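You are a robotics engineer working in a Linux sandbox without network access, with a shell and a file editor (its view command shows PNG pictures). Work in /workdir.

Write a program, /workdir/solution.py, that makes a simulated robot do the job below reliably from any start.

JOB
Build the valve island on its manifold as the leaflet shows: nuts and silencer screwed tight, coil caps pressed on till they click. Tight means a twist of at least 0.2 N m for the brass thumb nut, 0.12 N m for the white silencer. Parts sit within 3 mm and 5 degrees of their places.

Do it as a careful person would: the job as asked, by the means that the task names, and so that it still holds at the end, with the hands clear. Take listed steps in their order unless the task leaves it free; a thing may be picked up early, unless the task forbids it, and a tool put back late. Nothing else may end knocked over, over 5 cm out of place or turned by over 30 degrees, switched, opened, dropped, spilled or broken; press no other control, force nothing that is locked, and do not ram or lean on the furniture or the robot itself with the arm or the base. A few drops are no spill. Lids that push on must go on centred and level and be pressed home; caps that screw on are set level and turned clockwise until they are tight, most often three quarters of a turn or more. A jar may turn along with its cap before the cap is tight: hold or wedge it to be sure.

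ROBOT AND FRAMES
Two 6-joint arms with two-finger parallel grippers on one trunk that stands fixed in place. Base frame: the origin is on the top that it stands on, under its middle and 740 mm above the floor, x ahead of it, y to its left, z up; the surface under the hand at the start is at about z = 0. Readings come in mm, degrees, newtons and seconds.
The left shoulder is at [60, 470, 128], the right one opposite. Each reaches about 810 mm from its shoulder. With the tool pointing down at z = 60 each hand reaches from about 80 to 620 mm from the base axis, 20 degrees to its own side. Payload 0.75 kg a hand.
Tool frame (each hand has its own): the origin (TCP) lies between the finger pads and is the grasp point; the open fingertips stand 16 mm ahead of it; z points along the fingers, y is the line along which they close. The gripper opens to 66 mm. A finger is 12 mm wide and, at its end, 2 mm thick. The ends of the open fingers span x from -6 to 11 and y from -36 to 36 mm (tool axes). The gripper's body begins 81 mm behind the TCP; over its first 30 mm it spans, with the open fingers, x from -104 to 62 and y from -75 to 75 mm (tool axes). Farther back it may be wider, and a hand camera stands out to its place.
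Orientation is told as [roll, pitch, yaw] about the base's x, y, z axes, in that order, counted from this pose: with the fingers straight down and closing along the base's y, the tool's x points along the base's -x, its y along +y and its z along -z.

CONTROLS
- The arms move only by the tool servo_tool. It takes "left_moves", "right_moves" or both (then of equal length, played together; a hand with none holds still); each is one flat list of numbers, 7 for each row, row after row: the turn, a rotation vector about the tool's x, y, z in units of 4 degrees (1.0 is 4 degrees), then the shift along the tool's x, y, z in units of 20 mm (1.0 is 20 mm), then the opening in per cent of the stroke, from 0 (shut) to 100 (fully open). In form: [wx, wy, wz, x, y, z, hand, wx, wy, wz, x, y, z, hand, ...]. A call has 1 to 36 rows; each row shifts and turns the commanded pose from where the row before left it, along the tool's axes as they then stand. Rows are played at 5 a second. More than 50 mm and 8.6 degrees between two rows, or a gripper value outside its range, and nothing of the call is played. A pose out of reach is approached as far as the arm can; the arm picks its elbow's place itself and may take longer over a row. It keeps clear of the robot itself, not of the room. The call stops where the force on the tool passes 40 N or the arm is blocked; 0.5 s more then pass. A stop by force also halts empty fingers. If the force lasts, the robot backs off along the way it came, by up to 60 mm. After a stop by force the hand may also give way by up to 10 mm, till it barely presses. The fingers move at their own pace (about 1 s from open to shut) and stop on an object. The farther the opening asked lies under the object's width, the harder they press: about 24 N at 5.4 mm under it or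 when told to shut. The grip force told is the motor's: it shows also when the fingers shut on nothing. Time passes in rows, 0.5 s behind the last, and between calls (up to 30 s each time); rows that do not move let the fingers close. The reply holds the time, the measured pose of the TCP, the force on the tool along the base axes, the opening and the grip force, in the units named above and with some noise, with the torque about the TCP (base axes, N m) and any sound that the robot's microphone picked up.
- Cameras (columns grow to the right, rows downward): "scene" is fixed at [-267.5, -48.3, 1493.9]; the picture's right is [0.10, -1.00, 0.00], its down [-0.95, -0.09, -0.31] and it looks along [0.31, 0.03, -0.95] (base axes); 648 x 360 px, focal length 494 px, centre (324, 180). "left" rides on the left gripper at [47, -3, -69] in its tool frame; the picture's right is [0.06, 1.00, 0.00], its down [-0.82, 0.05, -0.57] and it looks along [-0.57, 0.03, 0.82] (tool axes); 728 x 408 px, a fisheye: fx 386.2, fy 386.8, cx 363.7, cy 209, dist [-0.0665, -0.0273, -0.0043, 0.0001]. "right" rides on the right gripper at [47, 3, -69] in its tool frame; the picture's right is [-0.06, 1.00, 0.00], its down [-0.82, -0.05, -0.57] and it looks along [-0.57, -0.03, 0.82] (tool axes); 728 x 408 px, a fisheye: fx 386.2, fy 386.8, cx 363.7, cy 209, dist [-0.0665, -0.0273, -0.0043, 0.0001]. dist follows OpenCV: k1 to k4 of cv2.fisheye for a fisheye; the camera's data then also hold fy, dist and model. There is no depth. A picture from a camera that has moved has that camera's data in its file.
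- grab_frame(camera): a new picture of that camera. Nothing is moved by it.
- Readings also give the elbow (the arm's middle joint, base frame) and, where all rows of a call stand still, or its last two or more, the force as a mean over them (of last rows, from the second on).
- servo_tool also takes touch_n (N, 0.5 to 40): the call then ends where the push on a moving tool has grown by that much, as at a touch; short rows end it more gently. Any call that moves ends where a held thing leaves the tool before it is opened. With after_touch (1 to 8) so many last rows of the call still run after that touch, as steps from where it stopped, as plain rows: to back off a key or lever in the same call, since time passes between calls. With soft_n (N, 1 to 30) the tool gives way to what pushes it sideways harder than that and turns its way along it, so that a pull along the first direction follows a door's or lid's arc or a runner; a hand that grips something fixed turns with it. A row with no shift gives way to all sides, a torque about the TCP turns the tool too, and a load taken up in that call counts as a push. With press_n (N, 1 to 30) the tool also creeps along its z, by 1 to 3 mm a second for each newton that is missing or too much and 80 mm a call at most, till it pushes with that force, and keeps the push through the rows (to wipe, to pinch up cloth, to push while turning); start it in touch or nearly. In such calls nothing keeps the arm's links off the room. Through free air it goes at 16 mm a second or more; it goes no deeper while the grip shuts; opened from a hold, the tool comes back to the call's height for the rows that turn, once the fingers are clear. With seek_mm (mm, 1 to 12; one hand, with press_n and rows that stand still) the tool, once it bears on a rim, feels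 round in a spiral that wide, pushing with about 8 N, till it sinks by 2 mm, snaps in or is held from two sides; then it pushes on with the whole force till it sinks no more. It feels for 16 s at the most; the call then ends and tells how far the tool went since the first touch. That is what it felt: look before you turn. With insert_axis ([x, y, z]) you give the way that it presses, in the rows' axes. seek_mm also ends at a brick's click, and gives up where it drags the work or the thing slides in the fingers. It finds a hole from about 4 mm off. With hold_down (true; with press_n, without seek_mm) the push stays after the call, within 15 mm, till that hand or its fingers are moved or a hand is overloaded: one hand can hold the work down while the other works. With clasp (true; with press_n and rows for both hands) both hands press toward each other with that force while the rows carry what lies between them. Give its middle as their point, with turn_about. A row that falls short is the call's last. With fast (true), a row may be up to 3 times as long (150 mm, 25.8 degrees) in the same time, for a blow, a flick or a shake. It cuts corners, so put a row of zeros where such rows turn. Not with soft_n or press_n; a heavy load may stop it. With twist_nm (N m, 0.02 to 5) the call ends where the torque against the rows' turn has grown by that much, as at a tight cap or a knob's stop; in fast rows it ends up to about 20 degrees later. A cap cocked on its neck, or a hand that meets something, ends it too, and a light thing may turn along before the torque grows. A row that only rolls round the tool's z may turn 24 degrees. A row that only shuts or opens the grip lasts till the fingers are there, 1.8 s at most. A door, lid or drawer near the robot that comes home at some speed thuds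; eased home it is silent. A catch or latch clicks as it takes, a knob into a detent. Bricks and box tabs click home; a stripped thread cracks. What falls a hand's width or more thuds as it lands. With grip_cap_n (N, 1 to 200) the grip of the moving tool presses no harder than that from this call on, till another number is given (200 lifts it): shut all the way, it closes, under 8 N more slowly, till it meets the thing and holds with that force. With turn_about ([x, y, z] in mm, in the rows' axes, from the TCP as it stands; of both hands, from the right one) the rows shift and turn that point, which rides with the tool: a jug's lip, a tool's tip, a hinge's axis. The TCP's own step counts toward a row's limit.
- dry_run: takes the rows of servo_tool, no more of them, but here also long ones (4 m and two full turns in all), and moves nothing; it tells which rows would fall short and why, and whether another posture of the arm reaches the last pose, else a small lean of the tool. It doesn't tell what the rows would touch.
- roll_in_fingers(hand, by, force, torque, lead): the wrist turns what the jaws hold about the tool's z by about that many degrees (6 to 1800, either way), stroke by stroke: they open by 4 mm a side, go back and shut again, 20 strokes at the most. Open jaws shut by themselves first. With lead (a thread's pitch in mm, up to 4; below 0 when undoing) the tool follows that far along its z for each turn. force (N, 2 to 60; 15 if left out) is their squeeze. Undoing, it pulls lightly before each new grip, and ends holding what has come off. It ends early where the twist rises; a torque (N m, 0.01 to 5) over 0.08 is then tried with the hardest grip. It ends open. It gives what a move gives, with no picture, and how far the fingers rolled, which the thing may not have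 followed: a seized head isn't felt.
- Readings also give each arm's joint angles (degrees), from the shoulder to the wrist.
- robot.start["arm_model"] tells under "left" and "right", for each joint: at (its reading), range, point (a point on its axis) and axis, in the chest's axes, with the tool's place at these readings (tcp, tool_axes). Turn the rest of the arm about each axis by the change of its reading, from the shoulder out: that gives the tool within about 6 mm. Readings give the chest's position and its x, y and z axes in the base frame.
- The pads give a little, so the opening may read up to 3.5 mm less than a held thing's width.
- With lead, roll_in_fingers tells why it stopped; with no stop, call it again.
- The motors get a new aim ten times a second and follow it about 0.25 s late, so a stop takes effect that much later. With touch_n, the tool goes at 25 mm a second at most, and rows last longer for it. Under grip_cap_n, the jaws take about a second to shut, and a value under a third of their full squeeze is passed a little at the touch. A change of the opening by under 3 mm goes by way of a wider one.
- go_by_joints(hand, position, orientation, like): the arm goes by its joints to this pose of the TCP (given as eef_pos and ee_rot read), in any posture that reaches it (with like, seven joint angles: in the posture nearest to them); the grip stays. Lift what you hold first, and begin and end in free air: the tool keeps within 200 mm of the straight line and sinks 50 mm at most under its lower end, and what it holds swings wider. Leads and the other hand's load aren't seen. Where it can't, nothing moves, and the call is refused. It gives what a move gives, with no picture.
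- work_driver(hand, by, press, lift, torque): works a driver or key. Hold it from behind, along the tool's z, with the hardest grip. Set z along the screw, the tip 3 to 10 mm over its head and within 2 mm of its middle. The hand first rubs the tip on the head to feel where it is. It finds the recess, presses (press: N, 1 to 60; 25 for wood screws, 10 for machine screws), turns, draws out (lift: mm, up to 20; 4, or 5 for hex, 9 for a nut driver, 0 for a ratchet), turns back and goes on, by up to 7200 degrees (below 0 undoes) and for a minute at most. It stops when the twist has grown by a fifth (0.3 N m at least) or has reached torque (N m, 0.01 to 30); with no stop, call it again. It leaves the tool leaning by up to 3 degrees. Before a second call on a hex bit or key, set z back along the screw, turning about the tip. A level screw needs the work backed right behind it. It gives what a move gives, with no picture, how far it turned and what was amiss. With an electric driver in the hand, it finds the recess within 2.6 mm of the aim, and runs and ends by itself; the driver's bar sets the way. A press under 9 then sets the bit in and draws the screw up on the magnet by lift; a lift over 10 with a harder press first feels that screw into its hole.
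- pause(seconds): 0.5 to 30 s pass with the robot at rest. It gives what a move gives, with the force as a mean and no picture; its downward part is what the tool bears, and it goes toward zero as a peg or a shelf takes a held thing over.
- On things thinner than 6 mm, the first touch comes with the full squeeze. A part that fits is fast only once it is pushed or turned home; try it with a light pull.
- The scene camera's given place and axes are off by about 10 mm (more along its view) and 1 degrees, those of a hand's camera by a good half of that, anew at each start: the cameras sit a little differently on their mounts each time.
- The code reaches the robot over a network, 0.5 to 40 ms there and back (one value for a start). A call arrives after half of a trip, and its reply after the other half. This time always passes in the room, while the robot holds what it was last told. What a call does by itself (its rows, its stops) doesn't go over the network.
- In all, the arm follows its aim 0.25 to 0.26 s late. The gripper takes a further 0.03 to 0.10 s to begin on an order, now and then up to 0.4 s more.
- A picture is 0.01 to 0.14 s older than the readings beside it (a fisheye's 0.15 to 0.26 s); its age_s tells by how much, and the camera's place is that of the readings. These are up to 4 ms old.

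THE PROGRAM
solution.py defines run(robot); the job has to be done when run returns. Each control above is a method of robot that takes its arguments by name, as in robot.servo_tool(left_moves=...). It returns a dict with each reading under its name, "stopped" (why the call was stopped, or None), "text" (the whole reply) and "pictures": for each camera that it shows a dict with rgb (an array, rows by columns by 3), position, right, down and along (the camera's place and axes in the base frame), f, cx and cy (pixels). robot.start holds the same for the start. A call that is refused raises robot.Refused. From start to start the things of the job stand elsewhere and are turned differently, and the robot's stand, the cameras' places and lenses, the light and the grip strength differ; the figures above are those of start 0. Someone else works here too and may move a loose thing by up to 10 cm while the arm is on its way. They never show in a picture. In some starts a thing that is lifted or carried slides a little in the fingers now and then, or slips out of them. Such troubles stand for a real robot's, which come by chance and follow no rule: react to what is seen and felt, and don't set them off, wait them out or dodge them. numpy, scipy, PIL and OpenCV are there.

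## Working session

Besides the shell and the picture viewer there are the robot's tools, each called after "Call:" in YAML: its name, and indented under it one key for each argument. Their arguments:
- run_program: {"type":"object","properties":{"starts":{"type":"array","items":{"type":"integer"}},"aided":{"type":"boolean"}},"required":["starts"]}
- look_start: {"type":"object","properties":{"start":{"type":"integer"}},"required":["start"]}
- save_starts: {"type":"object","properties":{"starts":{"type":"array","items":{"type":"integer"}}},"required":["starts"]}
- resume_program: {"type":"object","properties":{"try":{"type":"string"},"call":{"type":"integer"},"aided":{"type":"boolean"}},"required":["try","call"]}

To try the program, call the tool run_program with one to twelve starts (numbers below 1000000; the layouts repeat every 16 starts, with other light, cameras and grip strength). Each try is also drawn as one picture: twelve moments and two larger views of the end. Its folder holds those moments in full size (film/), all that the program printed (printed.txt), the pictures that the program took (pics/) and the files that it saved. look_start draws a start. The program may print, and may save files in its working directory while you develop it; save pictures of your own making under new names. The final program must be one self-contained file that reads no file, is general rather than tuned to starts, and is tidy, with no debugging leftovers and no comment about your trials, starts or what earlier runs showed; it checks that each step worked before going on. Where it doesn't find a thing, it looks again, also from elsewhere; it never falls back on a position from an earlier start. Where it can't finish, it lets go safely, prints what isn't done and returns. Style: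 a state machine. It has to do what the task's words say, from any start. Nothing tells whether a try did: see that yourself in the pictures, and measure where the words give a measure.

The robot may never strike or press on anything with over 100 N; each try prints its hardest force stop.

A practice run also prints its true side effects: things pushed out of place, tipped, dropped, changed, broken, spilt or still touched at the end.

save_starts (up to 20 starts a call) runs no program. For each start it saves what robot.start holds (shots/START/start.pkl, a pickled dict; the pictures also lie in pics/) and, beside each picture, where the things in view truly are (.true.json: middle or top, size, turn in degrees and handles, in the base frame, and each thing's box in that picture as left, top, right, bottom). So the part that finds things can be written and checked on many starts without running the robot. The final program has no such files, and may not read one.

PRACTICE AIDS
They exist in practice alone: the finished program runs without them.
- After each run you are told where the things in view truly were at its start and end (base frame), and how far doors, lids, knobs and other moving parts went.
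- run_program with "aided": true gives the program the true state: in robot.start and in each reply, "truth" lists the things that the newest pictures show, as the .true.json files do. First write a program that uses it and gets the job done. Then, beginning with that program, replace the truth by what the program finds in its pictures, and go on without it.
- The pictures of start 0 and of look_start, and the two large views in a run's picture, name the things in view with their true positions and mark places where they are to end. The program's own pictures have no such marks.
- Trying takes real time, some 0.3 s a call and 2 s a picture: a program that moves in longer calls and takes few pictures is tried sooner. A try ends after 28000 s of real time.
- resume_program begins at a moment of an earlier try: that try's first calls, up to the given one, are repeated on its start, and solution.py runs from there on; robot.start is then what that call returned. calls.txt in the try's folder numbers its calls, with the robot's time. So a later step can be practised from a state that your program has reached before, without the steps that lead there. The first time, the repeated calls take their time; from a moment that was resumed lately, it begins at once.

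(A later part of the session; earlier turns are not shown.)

```bash
cd /workdir && cat src/d_arm.py src/e_plan.py
```

```text
from c_vision import *


# ----------------------------------------------------------------------------------------------------- arms

class Trouble(Exception):
    """A step that did not work."""


class Seated(Trouble):
    """The twist has risen while a part was turned."""


class FellShort(Trouble):
    """The robot has kept the arm from a pose."""


class Arm:
    """One arm, moved by world poses. Its joints come to rest short of their aims, which is allowed for here."""

    STROKE = 66.0
    FRICTION = np.array([0.1, 0.8, 0.35, 0.12, 0.15, 0.15]) * DEG
    SAG = np.array([0, 1.05, 0.55, 0, -0.1, 0]) * DEG

    def __init__(self, robot, side):
        self.robot, self.side, self.sounds = robot, side, ""
        mount = inverse(tool_reading(robot.start, side)) @ camera_reading(robot.start["pictures"][side])
        self.calibration = Calibration(side, mount)
        self.read(robot.start)
        self.opening, self.sag = self.STROKE, self.SAG
        self.aim, self.goal, self.ways, self.aim_known = self.q, self.q, np.zeros(6), False

    def read(self, reply):
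        self.reply, self.width = reply, reply[self.side + "_width"]
        self.q = joints_for(self.side, tool_reading(reply, self.side))
        self.sounds += str(reply.get("heard") or "")
        return reply

    @property
    def pose(self):
        return self.calibration.tool(self.q)

    @property
    def meant(self):
        """Where the tool was last sent."""
        return self.calibration.tool(self.goal)

    @property
    def twist(self):
        """The torque that the tool feels against a clockwise turn."""
        return -tool_reading(self.reply, self.side)[:3, 2] @ self.reply[self.side + "_ft_torque"]

    @property
    def push(self):
        """The force with which the tool presses down."""
        return self.reply[self.side + "_force"][2]

    @property
    def bears(self):
        """Whether the tool presses down harder than the joints' friction explains."""
        return self.push > 10

    @property
    def shoulder(self):
        return apply(self.calibration.base, SHOULDERS[self.side])

    def reaches(self, pose):
        q = self.calibration.joints(pose)
        return bool(((q > JOINT_RANGE[0]) & (q < JOINT_RANGE[1])).all())

    def radius(self, places):
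        return np.linalg.norm((places - self.shoulder)[..., :2], axis=-1)

    def wrist(self, pose):
        """The way from the shoulder to the wrist with the tool at this pose."""
        return apply(pose, (0, 0, -HAND)) - self.shoulder

    def headroom(self, pose):
        """How far the tool can be lifted from this pose before the arm is stretched."""
        wrist = self.wrist(pose)
        return np.sqrt(max(601 ** 2 - wrist[:2] @ wrist[:2], 0)) - wrist[2]

    def admits(self, pose, margin):
        """Asks the robot whether the tool may come down on this pose, moved by the margin toward the nearest of its posts."""
        ways = [(post - pose[:3, 3]) * (1, 1, 0) for post in (self.shoulder, self.calibration.base[:3, 3])]
        way = min(ways, key=np.linalg.norm)
        pose = shift(*margin * way / np.linalg.norm(way)) @ pose
        aims = [self.calibration.joints(shift(z=height) @ pose) - self.sag for height in (120, 80, 50, 25, 0)]
        moves = [self.step(*pair) for pair in itertools.pairwise([*np.linspace(self.aim, aims[0], 9), *aims[1:]])]
        text = self.robot.dry_run(**self.rows(moves, self.opening))["text"]
        return f" {len(moves)} (" not in text or "other arm" in text

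    def look(self):
        self.data = self.robot.grab_frame(camera=self.side)["pictures"][self.side]
        return self.calibration.picture(self.data, self.width)

    def step(self, before, after):
        return to_vector(inverse(forward(self.side, before)) @ forward(self.side, after))

    def rows(self, moves, opening):
        rows = [[*np.round(move / spread(4, 20), 8), 100 * opening / self.STROKE] for move in moves]
        return {self.side + "_moves": np.ravel(rows).tolist()}

    def servo(self, moves, **options):
        return self.read(self.robot.servo_tool(**self.rows(moves, self.opening), **options))

    def play(self, aims, **options):
        """Sends these joint aims as rows of the tool."""
        moves = []
        for aim in aims:
            sizes = np.linalg.norm(self.step(self.aim, aim).reshape(2, 3), axis=1) / (8 * DEG, 45)
            rolls_only = np.array_equal(aim[:5], self.aim[:5])
            count = 1 + int(abs(aim[5] - self.aim[5]) / (23 * DEG) if rolls_only else sizes.max())
            moves += [self.step(*pair) for pair in itertools.pairwise(np.linspace(self.aim, aim, count + 1))]
            self.aim = aim
        for first in range(0, len(moves), 36):
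            reply = self.servo(moves[first:first + 36], **options)
            if reply["stopped"]:
                self.name_aim()
                raise Seated() if "torque grew" in reply["stopped"] else Trouble(reply["stopped"])
            if "out of reach" in reply["text"]:
                self.name_aim()
                raise FellShort(f"the {self.side} arm fell short")

    def name_aim(self):
        """Sets the aim anew to where the tool rests; a stop or a search leaves it unknown."""
        self.aim, self.goal, self.ways = self.q - self.sag, self.q, np.zeros(6)
        pose = forward(self.side, self.aim) @ DOWN
        try:
            self.read(self.robot.go_by_joints(
                hand=self.side, position=pose[:3, 3].tolist(), like=self.reply[self.side + "_joint angles"],
                orientation=Rotation.from_matrix(pose[:3, :3]).as_euler("xyz", degrees=True).tolist()))
            self.aim_known = True
        except self.robot.Refused:
            self.aim, self.aim_known = self.q, False

    def follow(self, poses, learn=0.0):
        """Goes through these poses, a row each. A move that ends in free air can learn how the joints sag."""
        self.follow_joints([self.calibration.joints(pose) for pose in poses], learn)

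    def follow_joints(self, path, learn):
        start, aims = self.goal, [self.aim]
        for q in path:
            moving = np.abs(q - self.goal) > 0.04 * DEG
            self.ways = np.where(moving, np.sign(q - self.goal), self.ways)
            self.goal = np.where(moving, q, self.goal)
            aims.append(np.where(moving, q - self.sag + self.ways * self.FRICTION, aims[-1]))
        self.play(aims[1:] + aims[-1:])
        if learn and np.abs(self.q - self.goal).max() > 4 * DEG:
            self.name_aim()
            raise Trouble(f"the {self.side} arm is not where it was sent")
        lesson = learn * (self.aim_known and not self.bears) * (self.q - self.goal) * (self.goal != start)
        self.sag = np.clip(self.sag + lesson, self.SAG - 1.5 * DEG, self.SAG + 1.5 * DEG)

    def glide(self, goal, step=5.0):
        """Goes straight to a pose nearby, by step a row."""
        self.follow(straight_way(self.meant, goal, step))

    def lift(self, height, step=6.0):
        self.glide(shift(z=np.clip(self.headroom(self.meant), 0, height)) @ self.meant, step)

    def land(self, goal, tolerance, tries=4):
        """Comes down on the goal till it is that near sideways; every joint arrives the same way each time."""
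        swing, drop = np.array([0.45, 0, 0, -1.0, 0, 1.0]) * DEG, np.clip(self.headroom(goal), 6, 13)
        for _ in range(tries):
            path = [self.calibration.joints(shift(z=share * drop) @ goal) - aside * swing
                    for share, aside in ((1, 1), (1, 1), (0.77, 0.6), (0.54, 0.25), (0.35, 0), (0.15, 0), (0, 0))]
            rows = 1 + int(np.linalg.norm(self.meant[:3, 3] - goal[:3, 3] - drop * UP) / 12)
            self.follow_joints([*np.linspace(self.goal, path[0], rows + 1)[1:-1], *path], learn=0.6)
            if apart(self.pose, goal) < tolerance or self.bears:
                return

    def sink(self, goal):
        """Goes down to the goal, and on by what is still missing, unless the tool comes to bear on something."""
        aim = goal
        for _ in range(4):
            if self.push > 7 or self.pose[2, 3] - goal[2, 3] < 1.0:
                return
            self.glide(aim, 4)
            aim = shift(z=-min(self.pose[2, 3] - goal[2, 3], 4)) @ aim

    def relaxed(self):
        """Returns the aim that takes the load off what the tool touches, and makes it the goal."""
        self.goal, self.ways = self.q, np.zeros(6)
        return self.q - self.sag

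    def grip(self, opening, rows=3, aim=None, **options):
        self.opening = float(np.clip(opening, 0, self.STROKE))
        self.play([self.aim if aim is None else aim] * rows, **options)

    def roll_to(self, angle, step=22 * DEG, **options):
        """Turns the last joint alone, by step a row, and rests there."""
        angles = np.linspace(self.aim[5], angle, 2 + int(abs(angle - self.aim[5]) / step))
        self.goal = np.r_[self.goal[:5], angle]
        self.play([np.r_[self.aim[:5], each] for each in (*angles[1:], angle, angle)], **options)

    def seek(self):
        """Presses down lightly and feels round for a hole; tells whether the tool sank."""
        down, height = -tool_reading(self.reply, self.side)[2, :3], self.pose[2, 3]
        self.servo(np.zeros((4, 6)), press_n=12, seek_mm=4, insert_axis=down.tolist())
        self.name_aim()
        return self.pose[2, 3] < height - 2
from d_arm import *


# ------------------------------------------------------------------------------------------------- planning

SUPPLE_REACH = 586.0  # With the wrist farther from the shoulder, the arm is too stiff and sticky to fit a part.


@dataclass(eq=False)
class Part:
    kind: Kind
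    pose: np.ndarray
    mounted: bool = False
    fast: bool = False  # Whether it has clicked home or is tight.
    confirmed: bool = False  # Whether it has just been seen from several sides.
    dropped: bool = False  # Whether it may have fallen over.
    tried: list = field(default_factory=list)  # The tool's poses with which it was not taken.


def find_parts(pictures, kind, count, things, least, shunned=(), near=None):
    """Up to so many parts of this kind with at least that support, besides the known things and the shunned poses."""
    tried, found = list(shunned), []
    for _, seed in spot_bar(pictures, things) if kind is BAR else spot(pictures, kind, things, near):
        if len(found) >= count + 8 or sum(each.support > 0.65 for each in found) >= count:
            break
        if (any(apart(seed, pose) < max(12, 0.15 * kind.length) for pose in tried)
                or kind is not BAR and clearance(apply(seed, [3 * UP]), things) < 6):
            continue
        tried.append(seed)
        shown = [len(picture.edge_rows(kind.shape, seed, things, 3)) / np.linalg.norm(picture.eye - seed[:3, 3])
                 for picture in pictures]
        views = [pictures[i] for i in np.argsort(shown)[::-1][:3] if shown[i] > 0.4 * max(shown)]
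        if views:
            found.append(identify(views, kind, seed, things))
    parts = []
    for each in sorted(found, key=lambda each: -each.support):
        if each.support > least and all(apart(each.pose, part.pose) > 0.8 * kind.width for part in parts):
            parts.append(Part(kind, each.pose))
    return parts[:count]


class BareTable:
    """The places of the table that some picture has shown bare."""

    def __init__(self):
        xs, ys = (np.arange(low, high, 3) for low, high in TABLE.T)
        self.points = grid(xs, ys, [0]).reshape(len(xs), len(ys), 3)
        self.bare = np.zeros((len(xs), len(ys)), bool)

    def add(self, picture):
        colours, seen = picture.colours(self.points)
        rough = cv2.morphologyEx(colours.mean(2), cv2.MORPH_GRADIENT, np.ones((3, 3)))
        near = np.linalg.norm(self.points - picture.eye, axis=2) < 520
        even = seen & near & (rough < 0.07) & (np.ptp(colours, axis=2) < 0.07) & (np.abs(colours.mean(2) - 0.95) < 0.3)
        self.bare |= cv2.erode(even.astype(np.uint8), np.ones((5, 5))) > 0

    def at(self, points):
        cells = np.clip(np.round((points[:, :2] - TABLE[0]) / 3).astype(int), 0, np.array(self.bare.shape) - 1)
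        return self.bare[tuple(cells.T)]


def around(pose, things, radius=170.0):
    """The things that a hand at this pose might touch."""
    return [(shape, own) for shape, own in things if apart(pose, own) < radius + np.linalg.norm(shape.bounds)]


def alike(kind, pose):
    """The poses in which the part would stand just as in this one."""
    count = kind.ends or 12
    return [pose @ turn(2, 2 * np.pi * k / count) for k in range(count)]


def lean_and_yaw(tool):
    """Splits the tool's turn into a yaw of the upright tool and the rotation vector that then leans it."""
    lean = turn_onto(-UP, tool[:3, 2])
    return lean, heading(from_vector([*-lean, 0, 0, 0]) @ tool @ DOWN)


def crossing(arm, goal, via, step):
    """The tool's poses on a level way to over the goal, straight but for a bend over via, with the wrist kept in range."""
    (lean, yaw), (last_lean, last_yaw) = lean_and_yaw(arm.meant), lean_and_yaw(goal)
    change = arm.calibration.joints(goal) - arm.goal
    swing = last_yaw - yaw + 2 * np.pi * np.round((change[0] - change[5] - last_yaw + yaw) / (2 * np.pi))
    corners = np.array([arm.meant[:2, 3], *([] if via is None else [via]), goal[:2, 3]])
    along = np.r_[0, np.cumsum(np.linalg.norm(np.diff(corners, axis=0), axis=1) + 1e-6)]
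    count = 2 + int(max(along[-1] / step, abs(swing) / (7 * DEG), np.linalg.norm(last_lean - lean) / (4 * DEG)))
    return [from_vector([*lean + share * (last_lean - lean), *(np.interp(share * along[-1], along, c) for c in corners.T),
                         min(arm.meant[2, 3], goal[2, 3])]) @ turn(2, yaw + share * swing) @ DOWN
            for share in np.linspace(0, 1, count)]


def clear_lift(arm, pose, points, things, floor, margin):
    """How far the pose must be lifted for these points of the tool to clear the things, and the room then left."""
    points, things, most = apply(pose, points), around(pose, things), min(arm.headroom(pose), 330 - pose[2, 3])
    lift = max(0, floor - points[:, 2].min())
    while True:
        lift = min(lift, most)
        room = min(clearance(points + lift * UP, things, margin), points[:, 2].min() + lift - 5)
        if room >= margin or lift == most:
            return lift, room
        lift += max(6, margin - room)


def route(arm, goal, points, things, floor, step, margin=15.0):
    """The poses of a way to the goal that keeps these points of the tool over the floor and clear of the things."""
    best, least = None, np.inf
    for via in (None, *itertools.product((-220, -120, 0), (-340, -200, 0, 200, 340))):
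        poses, lifts = crossing(arm, goal, via, step), []
        cost = step * len(poses) + 60 * (via is not None)
        for pose in poses:
            if cost < least:
                lift, room = clear_lift(arm, pose, points, things, floor, margin)
                cost += step * lift / 100 + 8 * (margin - room) if room > 2 else np.inf
                lifts.append(lift)
        if cost < least:
            for end, pose in ((0, arm.meant), (-1, goal)):
                lifts[end] = max(lifts[end], pose[2, 3] - poses[end][2, 3])
            slopes = 16 * np.abs(np.subtract.outer(range(len(poses)), range(len(poses))))
            poses = [shift(z=min(lift, arm.headroom(pose))) @ pose for lift, pose in zip((lifts - slopes).max(1), poses)]
            if all(map(arm.reaches, poses[1:-1])):
                best, least = poses, cost
    if best is None:
        raise Trouble(f"the {arm.side} arm has no free way")
    return best


def standing(pose):
    """The pose without a tilt that is too small to matter."""
    return level(pose) if tilt(pose) < 6 * DEG else pose


def clears_table(tool, width):
    """Whether the fingertips at most touch the table, and the rest of the hand stays well over it."""
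    points = apply(tool, hand_points(width))
    return points[:, 2].min() > -3 and points[np.linalg.norm(points - tool[:3, 3], axis=1) > 60, 2].min() > 10


@dataclass(eq=False)
class Grasp:
    """A way to take a part; grip and reach are the tool's poses in the part's frame."""
    arm: Arm
    part: Part
    grip: np.ndarray  # Once the fingers have straightened the part.
    reach: np.ndarray  # As they come down.
    span: int  # The part's size between them.
    depth: float  # How far they go down beside it.
    score: float
    fitting: bool = False  # Whether the part can be fitted when held so.

    @property
    def width(self):
        square = min(1.0, self.grip[:3, 1] @ self.reach[:3, 1])
        return round(self.span / square + 16 * np.sqrt(1 - square ** 2))

    @property
    def drags(self):
        """Whether the part is taken too far from its middle to be lifted."""
        return self.part.kind is BAR and abs(self.grip[0, 3]) > 25

    @property
    def tool(self):
        """The tool's pose for taking the part, lifted where an open finger would do more than touch the table."""
        tool, table = standing(self.part.pose) @ self.reach, np.clip(self.part.pose[2, 3], -1.5, 0) - 1
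        return shift(z=max(0, table - apply(tool, hand_points(self.width + 10))[:, 2].min())) @ tool

    def room(self, things):
        """The room round the open hand as it takes the part, and the opening that leaves the most."""
        tool, openings = shift(z=3) @ self.tool, [min(self.width + gap, Arm.STROKE) for gap in (16, 10, 6)]
        return max((min((each - self.width) / 2, clearance(apply(tool, hand_points(each)), things)), each) for each in openings)

    def landing(self):
        """How to lay the part on the table: upright (0) if the hand can, else half-way there (1), else as it lies (2)."""
        kind = self.part.kind
        for rank, posture in enumerate(kind.postures[:2]):
            for pose in alike(kind, posture) + ([] if kind.falls else alike(kind, kind.lying(DOWN))):
                if abs((pose @ self.grip)[2, 1]) < 0.1 and clears_table(pose @ self.grip, self.span + 8):
                    return rank, pose
        return 2, kind.lying(self.tool @ inverse(self.grip))


def upright_grasps(arm, part, pitches, awkward):
    """Square grasps by the middle; the awkward ones are skewed or off the middle, for parts that are hard to get at."""
    kind, places, skews, hold = part.kind, part.kind.places, (0,), part.kind.hold
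    yaws = range(0, 360, 30 if not kind.ends else 90 if awkward and kind is COIL else 180)
    if awkward and kind is BAR:
        places = (-115, -100, -70, -40, 40, 70, 100, 115)
    elif awkward:
        places, hold = (0, -0.28 * kind.length, 0.28 * kind.length), max(hold, kind.top - 10)
        skews = (0, -20, 20, -38, 38) if kind.ends else (0,)
    for yaw, pitch, place, skew in itertools.product(yaws, sorted({*pitches, *kind.leans}), places, skews):
        along = shift(x=place) @ turn(2, yaw * DEG) if kind.length > 50 else turn(2, yaw * DEG) @ shift(x=place)
        span = PLUG_SPAN if kind is COIL and yaw % 180 else kind.width
        grip = shift(z=hold + 4 * abs(np.sin(pitch * DEG))) @ along @ turn(1, pitch * DEG) @ DOWN @ shift(*-TIPS)
        cost = abs(pitch) / (8 if pitch in kind.leans else 4) + min(abs(place), 20) / 8 + abs(skew) / 8
        yield Grasp(arm, part, grip, about(apply(grip, TIPS), turn(2, skew * DEG)) @ grip, span, kind.top - hold,
                    -cost, pitch in kind.leans and not awkward)


def fallen_grasps(arm, part):
    """Grasps on the handles of a part that lies anyhow, with the fingers closing level."""
    kind = part.kind
    for (x, z, axis, span), pose in itertools.product(kind.handles, alike(kind, part.pose)):
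        middle, across = apply(pose, (x, 0, z)), pose[:3, axis]
        if abs(across[2]) > (0.65 if kind.ends or axis == 2 else 0.27):
            continue
        for sign, pitch in itertools.product((1, -1), steps(60, 7.5)):
            yaw = np.arctan2(-sign * across[0], sign * across[1])
            tool = tool_pose(middle, yaw, pitch * DEG) @ shift(*4 * UP - TIPS)
            straight = about(middle, from_vector([*turn_onto(sign * across, tool[:3, 1]), 0, 0, 0])) @ part.pose
            grip = inverse(straight) @ tool
            if kind.shape.distance(apply(grip, hand_points(span + 4))).min() > 0.5:
                cost = abs(pitch) / 20 + np.hypot(x, z - kind.top / 2) / 20 + 4 * abs(across[2])
                yield Grasp(arm, part, grip, inverse(part.pose) @ tool, span, 20, -cost, kind is SILENCER and grip[2, 2] < -0.55)


def grasps(arms, part, things, pitches=(0, -15, 15, -30, 30, -45, 45, -60, 60), awkward=False):
    """The ways to take the part where it is, best first."""
    found, things, upright = [], around(part.pose, things, 170 + part.kind.length / 2), tilt(standing(part.pose)) == 0
    for arm in arms:
        for grasp in upright_grasps(arm, part, pitches, awkward) if upright else () if awkward else fallen_grasps(arm, part):
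            tool = grasp.tool
            if arm.headroom(tool) > 50 and arm.reaches(tool) and arm.reaches(shift(z=50) @ tool) and clears_table(tool, grasp.span):
                room = grasp.room(things)[0]
                strain = (max(0, abs(arm.calibration.joints(tool)[5]) / DEG - 135) / 10
                          + max(0, np.linalg.norm(arm.wrist(tool)) - 565) / 6)
                failed = sum(max(0, tool[:3, 0] @ other[:3, 0]) ** 4 for other in part.tried)
                grasp.score += min(room, 6) - strain - 3 * failed
                found += [grasp] if room > 1 else []
    return sorted(found, key=lambda grasp: -grasp.score)


def room_to_put(arm, span, tool, things, above):
    """How much room the opened hand has at this pose; below zero if it cannot come down there from above."""
    if not (arm.reaches(tool) and arm.reaches(shift(z=above) @ tool)):
        return -1.0
    return clearance(apply(shift(z=4) @ tool, hand_points(span + 8)), things, 8)


def turning_pose(arm, kind, seat):
    """The upright pose on a round part's axis with the last joint at zero."""
    pose = tool_pose(seat[:3, 3] + (kind.hold + 16) * UP)
    return pose @ turn(2, -arm.calibration.joints(pose)[5])


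def best_seat(arm, kind, grip, seat, things):
    """Of the ways round that the part may sit, the one that suits this grip best: (room, pose)."""
    if kind.twist and not arm.reaches(shift(z=40) @ turning_pose(arm, kind, seat)):
        return -1.0, seat
    things = around(seat, things)
    options = [(room_to_put(arm, kind.width, pose @ grip, things, kind.entry + 17), pose) for pose in alike(kind, seat)
               if np.linalg.norm(arm.wrist(shift(z=kind.entry) @ pose @ grip)) < SUPPLE_REACH]
    return max(options, key=lambda option: option[0] + np.cos(heading(option[1] @ grip @ DOWN)), default=(-1.0, seat))


def fits_directly(grasp, seat, things):
    return grasp.fitting and best_seat(grasp.arm, grasp.part.kind, grasp.grip, seat, things)[0] > 1


def detour(grasp, seat, things):
    """How far from its seat this grasp leaves the part: 0 if it fits it, 1 if it moves it, more if it turns it over."""
    if fits_directly(grasp, seat, things):
        return 0
    return 1 if tilt(standing(grasp.part.pose)) == 0 else 2 + grasp.landing()[0]


def drag_spots(grasp, things):
    """The poses to which the bar can be drawn along itself or swung about its far end, nearest first."""
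    start, sign = standing(grasp.part.pose), np.sign(grasp.grip[0, 3])
    least = min(clearance(apply(start, BAR.points), things), 3) - 1
    for pull, swing in sorted(itertools.product(range(0, 140, 20), steps(24, 3)), key=lambda move: move[0] + 5 * abs(move[1])):
        pose = start @ shift(x=sign * pull) @ about((-sign * BAR.length / 2, 0, 0), turn(2, swing * DEG))
        if all(clearance(apply(each, BAR.points), things) > least
               and room_to_put(grasp.arm, BAR.width, each @ grasp.grip, things, 50) > 1 for each in straight_way(start, pose, 10)):
            yield pose


def table_spots(grasp, taker, seat, things, bare):
    """The poses on the bare table where the part can be laid within the reach of the taker, handiest first."""
    arm, kind, posture = grasp.arm, grasp.part.kind, grasp.landing()[1]
    places = grid(np.arange(-330, 120, 8), steps(500, 8), [0])
    places = places[bare.at(places) & (arm.radius(places) > 260) & (taker.radius(places) > 260)]
    far = np.maximum(arm.radius(places), taker.radius(places))
    ways = np.linalg.norm(places - seat[:3, 3], axis=1) + np.linalg.norm(places - grasp.part.pose[:3, 3], axis=1)
    places = places[far < 600][np.argsort((np.maximum(far, 500) + 0.1 * ways)[far < 600])]
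    outline, margin = grid(steps(kind.length / 2 + 3, 3), steps(kind.width / 2 + 9, 3), [0]), 40 if grasp.part.dropped else 15
    for place, yaw in itertools.product(places, np.arange(0, 360, 30) * DEG):
        pose = shift(*place) @ turn(2, yaw)
        if (bare.at(apply(pose, outline)).all() and clearance(apply(pose @ posture, kind.points), things, 50) > margin
                and room_to_put(arm, grasp.span, pose @ posture @ grasp.grip, things, 60) > 5):
            yield pose @ posture
```

```bash
cd /workdir && sed -n 1,290p src/f_job.py
```

```text
from e_plan import *


# -------------------------------------------------------------------------------------------------- the job

# Poses of the right tool in the base frame (x, y, z, yaw and pitch in degrees); the left one's are mirrored.
PARK = (270, -410, 270, 0, 10)
FINGER_VIEW = (250, -250, 220, 0, 25)
FIRST_VIEWS = [(300, -120, 240, 15, 10), (250, -70, 250, 0, 10), (240, -110, 290, 30, 10),
               (220, -140, 330, 10, 10), (330, -130, 230, 40, 0), (300, -220, 280, 80, 15)]
SURVEY_VIEWS = [(220, -140, 340, -90, 30), (300, -420, 300, -90, 30), (340, -380, 300, -30, 15),
                (300, -300, 300, 60, 15), (300, -300, 300, 120, 15), (240, -110, 290, 30, 10)]
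AMPLE = 14.0


class Job:
    """The state machine: each state is a method that returns the next one."""

    PATIENCE = 60  # How many states one step of the leaflet may take.

    def __init__(self, robot):
        self.robot = robot
        self.arms = [Arm(robot, side) for side in SHOULDERS]
        self.steps, self.parts, self.fixed, self.bare = leaflet_steps(), [], {}, BareTable()
        self.shunned = {kind: [] for kind in KINDS}
        self.arm, self.part, self.grasp, self.grip, self.spot, self.seat = None, None, None, None, None, None
        self.effort, self.rounds, self.calibrated = 0, 0, False

    def run(self, state):
        while state and self.effort < self.PATIENCE:
            self.effort += 1
            try:
                state = state()
            except (Trouble, self.robot.Refused) as trouble:
                print(f"Trouble: {trouble}")
                state = self.recover
        self.finish()

    # -- moving and looking

    def things(self, *but):
        return [*self.fixed.items(), *((part.kind.shape, part.pose) for part in self.parts if part not in but)]

    def holds(self):
        return (self.grip is not None and self.arm.opening == 0
                and max(self.grasp.span - 4, 1) < self.arm.width < self.grasp.width + 4)

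    def view_pose(self, arm, view):
        x, y, z, yaw, pitch = view
        sign = -1 if arm.side == "left" else 1
        return arm.calibration.base @ tool_pose((x, sign * y, z), sign * yaw * DEG, pitch * DEG)

    def use(self, arm):
        """Makes this the working arm, with the other one out of its way."""
        if self.arm not in (None, arm):
            self.travel(self.view_pose(self.arm, PARK))
        self.arm = arm

    def travel(self, goal, opening=Arm.STROKE, floor=80):
        """Goes to the goal: low and slowly with a part, else over the floor and with the fingers set on the way."""
        arm = self.arm
        if not arm.aim_known:
            arm.name_aim()
        if self.grip is None:
            poses = route(arm, goal, hand_points(opening)[::2], self.things(), floor, step=30)
            arm.follow(straight_way(arm.meant, poses[0], 15))
            arm.opening, rise = opening, []
        else:
            points = np.r_[hand_points(self.grasp.span)[::2], apply(inverse(self.grip), self.part.kind.points)]
            poses = route(arm, goal, points, self.things(self.part), floor=24, step=18)
            rise = straight_way(arm.meant, poses[0], 12)
        arm.follow(rise + poses[1:] + straight_way(poses[-1], goal, 15), learn=0.5)

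    def hand_room(self, pose):
        """The room round the open hand at this pose, up to what is ample; below zero if the pose is out of reach."""
        return clearance(apply(pose, hand_points(Arm.STROKE)), self.things(), AMPLE) if self.arm.reaches(pose) else -1

    def gaze(self, point, yaw, pitch, distance, low=0.2):
        """The tool's pose that has this point so far under the picture's middle; 0.2 is between the open fingers."""
        pose = tool_pose((0, 0, 0), yaw, pitch)
        return shift(*point - apply(pose @ self.arm.calibration.mount, (0, low * distance, distance))) @ pose

    def look_at(self, point, distance, yaws, pitches=(0, -15, 15, -30), low=0.2):
        """A list with a picture of the point, taken along the first of these yaws that the arm can manage."""
        for yaw, pitch, farther in itertools.product(yaws, pitches, (0, 50, -30)):
            pose = self.gaze(point, yaw, pitch * DEG, distance + farther, low)
            if self.hand_room(pose) == AMPLE and self.arm.headroom(pose) > 10:
                with suppress(Trouble):
                    self.travel(pose)
                    return [self.arm.look()]
        return []

    def look_across(self, pose):
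        """Pictures of the whole bar from both its sides."""
        return [picture for side in (-90, 90) for picture in self.look_at(
            pose[:3, 3], 200, heading(pose) + (side + np.array([0, 25, -25, 50, -50])) * DEG, low=-0.25)]

    # -- getting to know the arms and the table

    def calibrate(self):
        for arm in self.arms:
            self.use(arm)
            self.travel(self.view_pose(arm, PARK))
        for arm in self.arms:
            self.use(arm)
            self.fixed = {ROBOT: arm.calibration.base}
            self.find_fingers()
            self.find_world()
            self.travel(self.view_pose(arm, PARK))
            self.arm = None
        self.fixed[ROBOT], self.calibrated = self.arms[0].calibration.base, True
        return self.survey

    def find_fingers(self):
        arm = self.arm
        for view in (FINGER_VIEW, *SURVEY_VIEWS):
            self.travel(self.view_pose(arm, view))
            shots = []
            for opening in (23, Arm.STROKE):
                arm.grip(opening)
                arm.look()
                shots.append((arm.data, arm.width))
            if arm.calibration.see_fingers(shots):
                return
        raise Trouble(f"the {arm.side} camera does not show the fingers")

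    def find_world(self):
        arm, calibration = self.arm, self.arm.calibration
        for view in FIRST_VIEWS:
            self.travel(self.view_pose(arm, view))
            picture = arm.look()
            found = find_manifold(picture)
            if found.support > 0.68:
                break
        else:
            raise Trouble("the manifold was not found")
        calibration.see_manifold(arm.data, picture, found)
        self.fixed = {ROBOT: calibration.base, MANIFOLD: np.eye(4), LEAFLET: shift(x=120) @ LEAFLET_LEAN}
        sign = 1 if arm.side == "left" else -1
        for yaw, pitch, distance in ((70, 0, 225), (0, 5, 195), (-60, 10, 215), (20, -15, 200), (120, 15, 215)):
            views = (self.gaze(np.array([0, sign * y, DECK]), -sign * yaw * DEG, pitch * DEG, distance) for y in range(40, 140, 10))
            goal = next((pose for pose in views if arm.reaches(shift(z=15) @ pose) and self.hand_room(pose) == AMPLE), None)
            if goal is not None:
                self.travel(goal)
                self.see_manifold(arm.look(), 20)
        if len(calibration.sightings) < 4:
            raise Trouble(f"the {arm.side} arm could not be calibrated")

    def see_manifold(self, picture, slack):
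        views, offsets = [(picture, MANIFOLD)], steps(slack, 2)
        start = scan(views, [turn(2, yaw * DEG) for yaw in steps(4, 2)], grid(offsets, offsets, [0]), 2, every=3)[0][1]
        found = fit(views, start, spread(3, 15), reaches=(12, 10, 8, 6, 4, 3, 2, 2))
        if found.support > 0.65:
            self.arm.calibration.see_manifold(self.arm.data, picture, found)

    def look_around(self):
        """Pictures of the whole table, each time from other places."""
        pictures, aside = [], np.array([25, -20, -15, 20, 0]) * (0, 1, -1)[self.rounds % 3]
        self.rounds += 1
        for arm in sorted(self.arms, key=lambda arm: arm is not self.arm):
            self.use(arm)
            shots = []
            for view in SURVEY_VIEWS:
                if arm.reaches(self.view_pose(arm, view + aside)):
                    self.travel(self.view_pose(arm, view + aside))
                    shots.append(arm.look())
            table = grid(np.arange(-400, 130, 20), steps(560, 20), [0])
            arm.calibration.grey = np.median(np.concatenate(
                [colours[seen] * shot.grey for shot in shots for colours, seen in [shot.colours(table)]]), axis=0)
            for shot in shots:
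                shot.grey = arm.calibration.grey
                self.bare.add(shot)
            pictures += shots
        return pictures

    def missing(self, kind):
        return kind.count - sum(part.kind is kind for part in self.parts)

    def survey(self):
        """Looks over the table for the parts that are not known, and once more for those that did not show."""
        pictures = []
        for least in (0.55, 0.42):
            pictures += self.look_around()
            self.fixed[LEAFLET] = find_leaflet(pictures)
            for kind in filter(self.missing, KINDS):
                self.parts += find_parts(pictures, kind, self.missing(kind), self.things(), least, self.shunned[kind])
            if not any(map(self.missing, KINDS)):
                break
        self.fixed[BAR_REST] = find_bar_rest(pictures)
        for kind in filter(self.missing, KINDS):
            self.shunned[kind].clear()
        return self.choose

    # -- one part after another

    def choose(self):
        """Picks the part for the next step and a way to take it; it goes by way of the table if it must."""
        if not self.steps:
            return None
        kind, seat = self.steps[0]
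        candidates = [part for part in self.parts if part.kind is kind and not part.mounted]
        if not candidates:
            self.effort += 10
            return self.survey
        for grasp in itertools.islice(self.options(candidates, seat), 10):
            direct = grasp.part.kind is kind and fits_directly(grasp, seat, self.things(grasp.part))
            spot = None if direct else self.relay_spot(grasp)
            if direct or spot is not None:
                self.part, self.grasp, self.spot, self.seat = grasp.part, grasp, spot, None
                return self.approach
        self.part = candidates[self.effort % len(candidates)]
        self.effort += 6
        raise Trouble(f"no {kind.name} can be taken")

    def options(self, candidates, seat):
        """The grasps to try: plain ones, then awkward ones, then those for a loose part that is in the fingers' way."""
        def worth(grasp):
            part = grasp.part
            return (grasp.score - 20 * detour(grasp, seat, self.things(part)) + 100 * part.dropped
                    + 3 * (part is self.part) - apart(part.pose, seat) / 200)

        for awkward, margin in ((False, 7), (True, 7), (True, 3)):
            found = [grasp for part in candidates for grasp in grasps(self.arms, part, self.things(part), awkward=awkward)]
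            yield from (grasp for grasp in sorted(found, key=worth, reverse=True) if grasp.arm.admits(grasp.tool, margin))
        for part, other in itertools.product(candidates, self.parts):
            if not other.mounted and other.kind is not part.kind and apart(part.pose, other.pose) < 200:
                if grasps(self.arms, part, self.things(part, other)):
                    yield from grasps(self.arms, other, self.things(other))[:4]

    def relay_spot(self, grasp):
        """A pose in which the arm can lay the part down, and from which there is a shorter way to its seat."""
        kind, things = grasp.part.kind, self.things(grasp.part)
        seat = next(seat for each, seat in self.steps if each is kind)
        now = max(1, detour(grasp, seat, things))
        taker = min(self.arms, key=lambda arm: arm.radius(seat[:3, 3])) if now == 1 else grasp.arm
        spots = drag_spots(grasp, things) if grasp.drags else table_spots(grasp, taker, seat, things, self.bare)
        if kind is BAR and not grasp.drags:
            rests = alike(BAR, shift(z=REST_HEIGHT) @ self.fixed[BAR_REST] @ grasp.landing()[1])
            spots = itertools.chain((pose for pose in rests if room_to_put(grasp.arm, BAR.width, pose @ grasp.grip, things, 60) > 3
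                                     and clearance(apply(shift(z=3) @ pose, BAR.points), things) > 2), spots)
        for pose in itertools.islice(spots, 60):
            takers = self.arms if kind is BAR else [taker]
            if any(each.score > 2.5 - now and detour(each, seat, things) < now for each in grasps(takers, Part(kind, pose), things, ())):
                return pose
        return None

    def approach(self):
        """Looks at the part and its neighbours from just above."""
        part, grasp, kind = self.part, self.grasp, self.part.kind
        self.use(grasp.arm)
        tool, pictures = grasp.tool, self.look_across(part.pose) if kind is BAR else []
        part.tried.append(tool)
        views = (shift(z=15) @ tool @ shift(x=back, z=-lift) for lift in range(30, 150, 10) for back in (20, 10, 0))
        goal = max(views, key=self.hand_room)
        if self.hand_room(goal) < 3:
            raise Trouble(f"there is no view of the {kind.name}")
        self.travel(goal)
        pictures.append(self.arm.look())
        found = identify(pictures, kind, part.pose, self.things(part))
        if found.support > 0.5:
            part.pose = found.pose
        elif not part.confirmed:
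            return self.search
        part.confirmed = False
        for other in self.parts:
            if other is not part and not other.mounted and other.kind is not BAR and apart(other.pose, part.pose) < 70:
                found = examine(pictures, other.kind, other.pose, self.things(other))
                other.pose = found.pose if found.support > 0.65 and found.points > 60 else other.pose
        self.bare.add(pictures[-1])
        new = grasp.tool
        if (apart(new, tool) < 15 and new[:3, 0] @ tool[:3, 0] > np.cos(15 * DEG) and self.arm.reaches(new)
                and grasp.room(self.things(part))[0] > 0.8):
            return self.pick
        part.tried.pop()
        return self.choose

    def pick(self):
        arm, part, kind = self.arm, self.part, self.part.kind
        tool = self.grasp.tool
        over = shift(z=self.grasp.depth + 5) @ tool
        self.travel(shift(z=13) @ over, self.grasp.room(self.things(part))[1], floor=0)
        arm.land(over, 1.2, tries=3)
        with suppress(FellShort):
            arm.sink(tool)
        if arm.pose[2, 3] - tool[2, 3] > 7:
            raise Trouble(f"the fingers cannot get down beside the {kind.name}")
        arm.grip(0, rows=4, aim=arm.relaxed(), grip_cap_n=200)
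        # The fingers centre and straighten the part; only its place along and up them is left as it was.
        off = to_vector(inverse(arm.pose) @ part.pose @ self.grasp.grip) * (0, 1, 0, 1, 0, 1)
        self.grip = self.grasp.grip @ inverse(from_vector(off))
```

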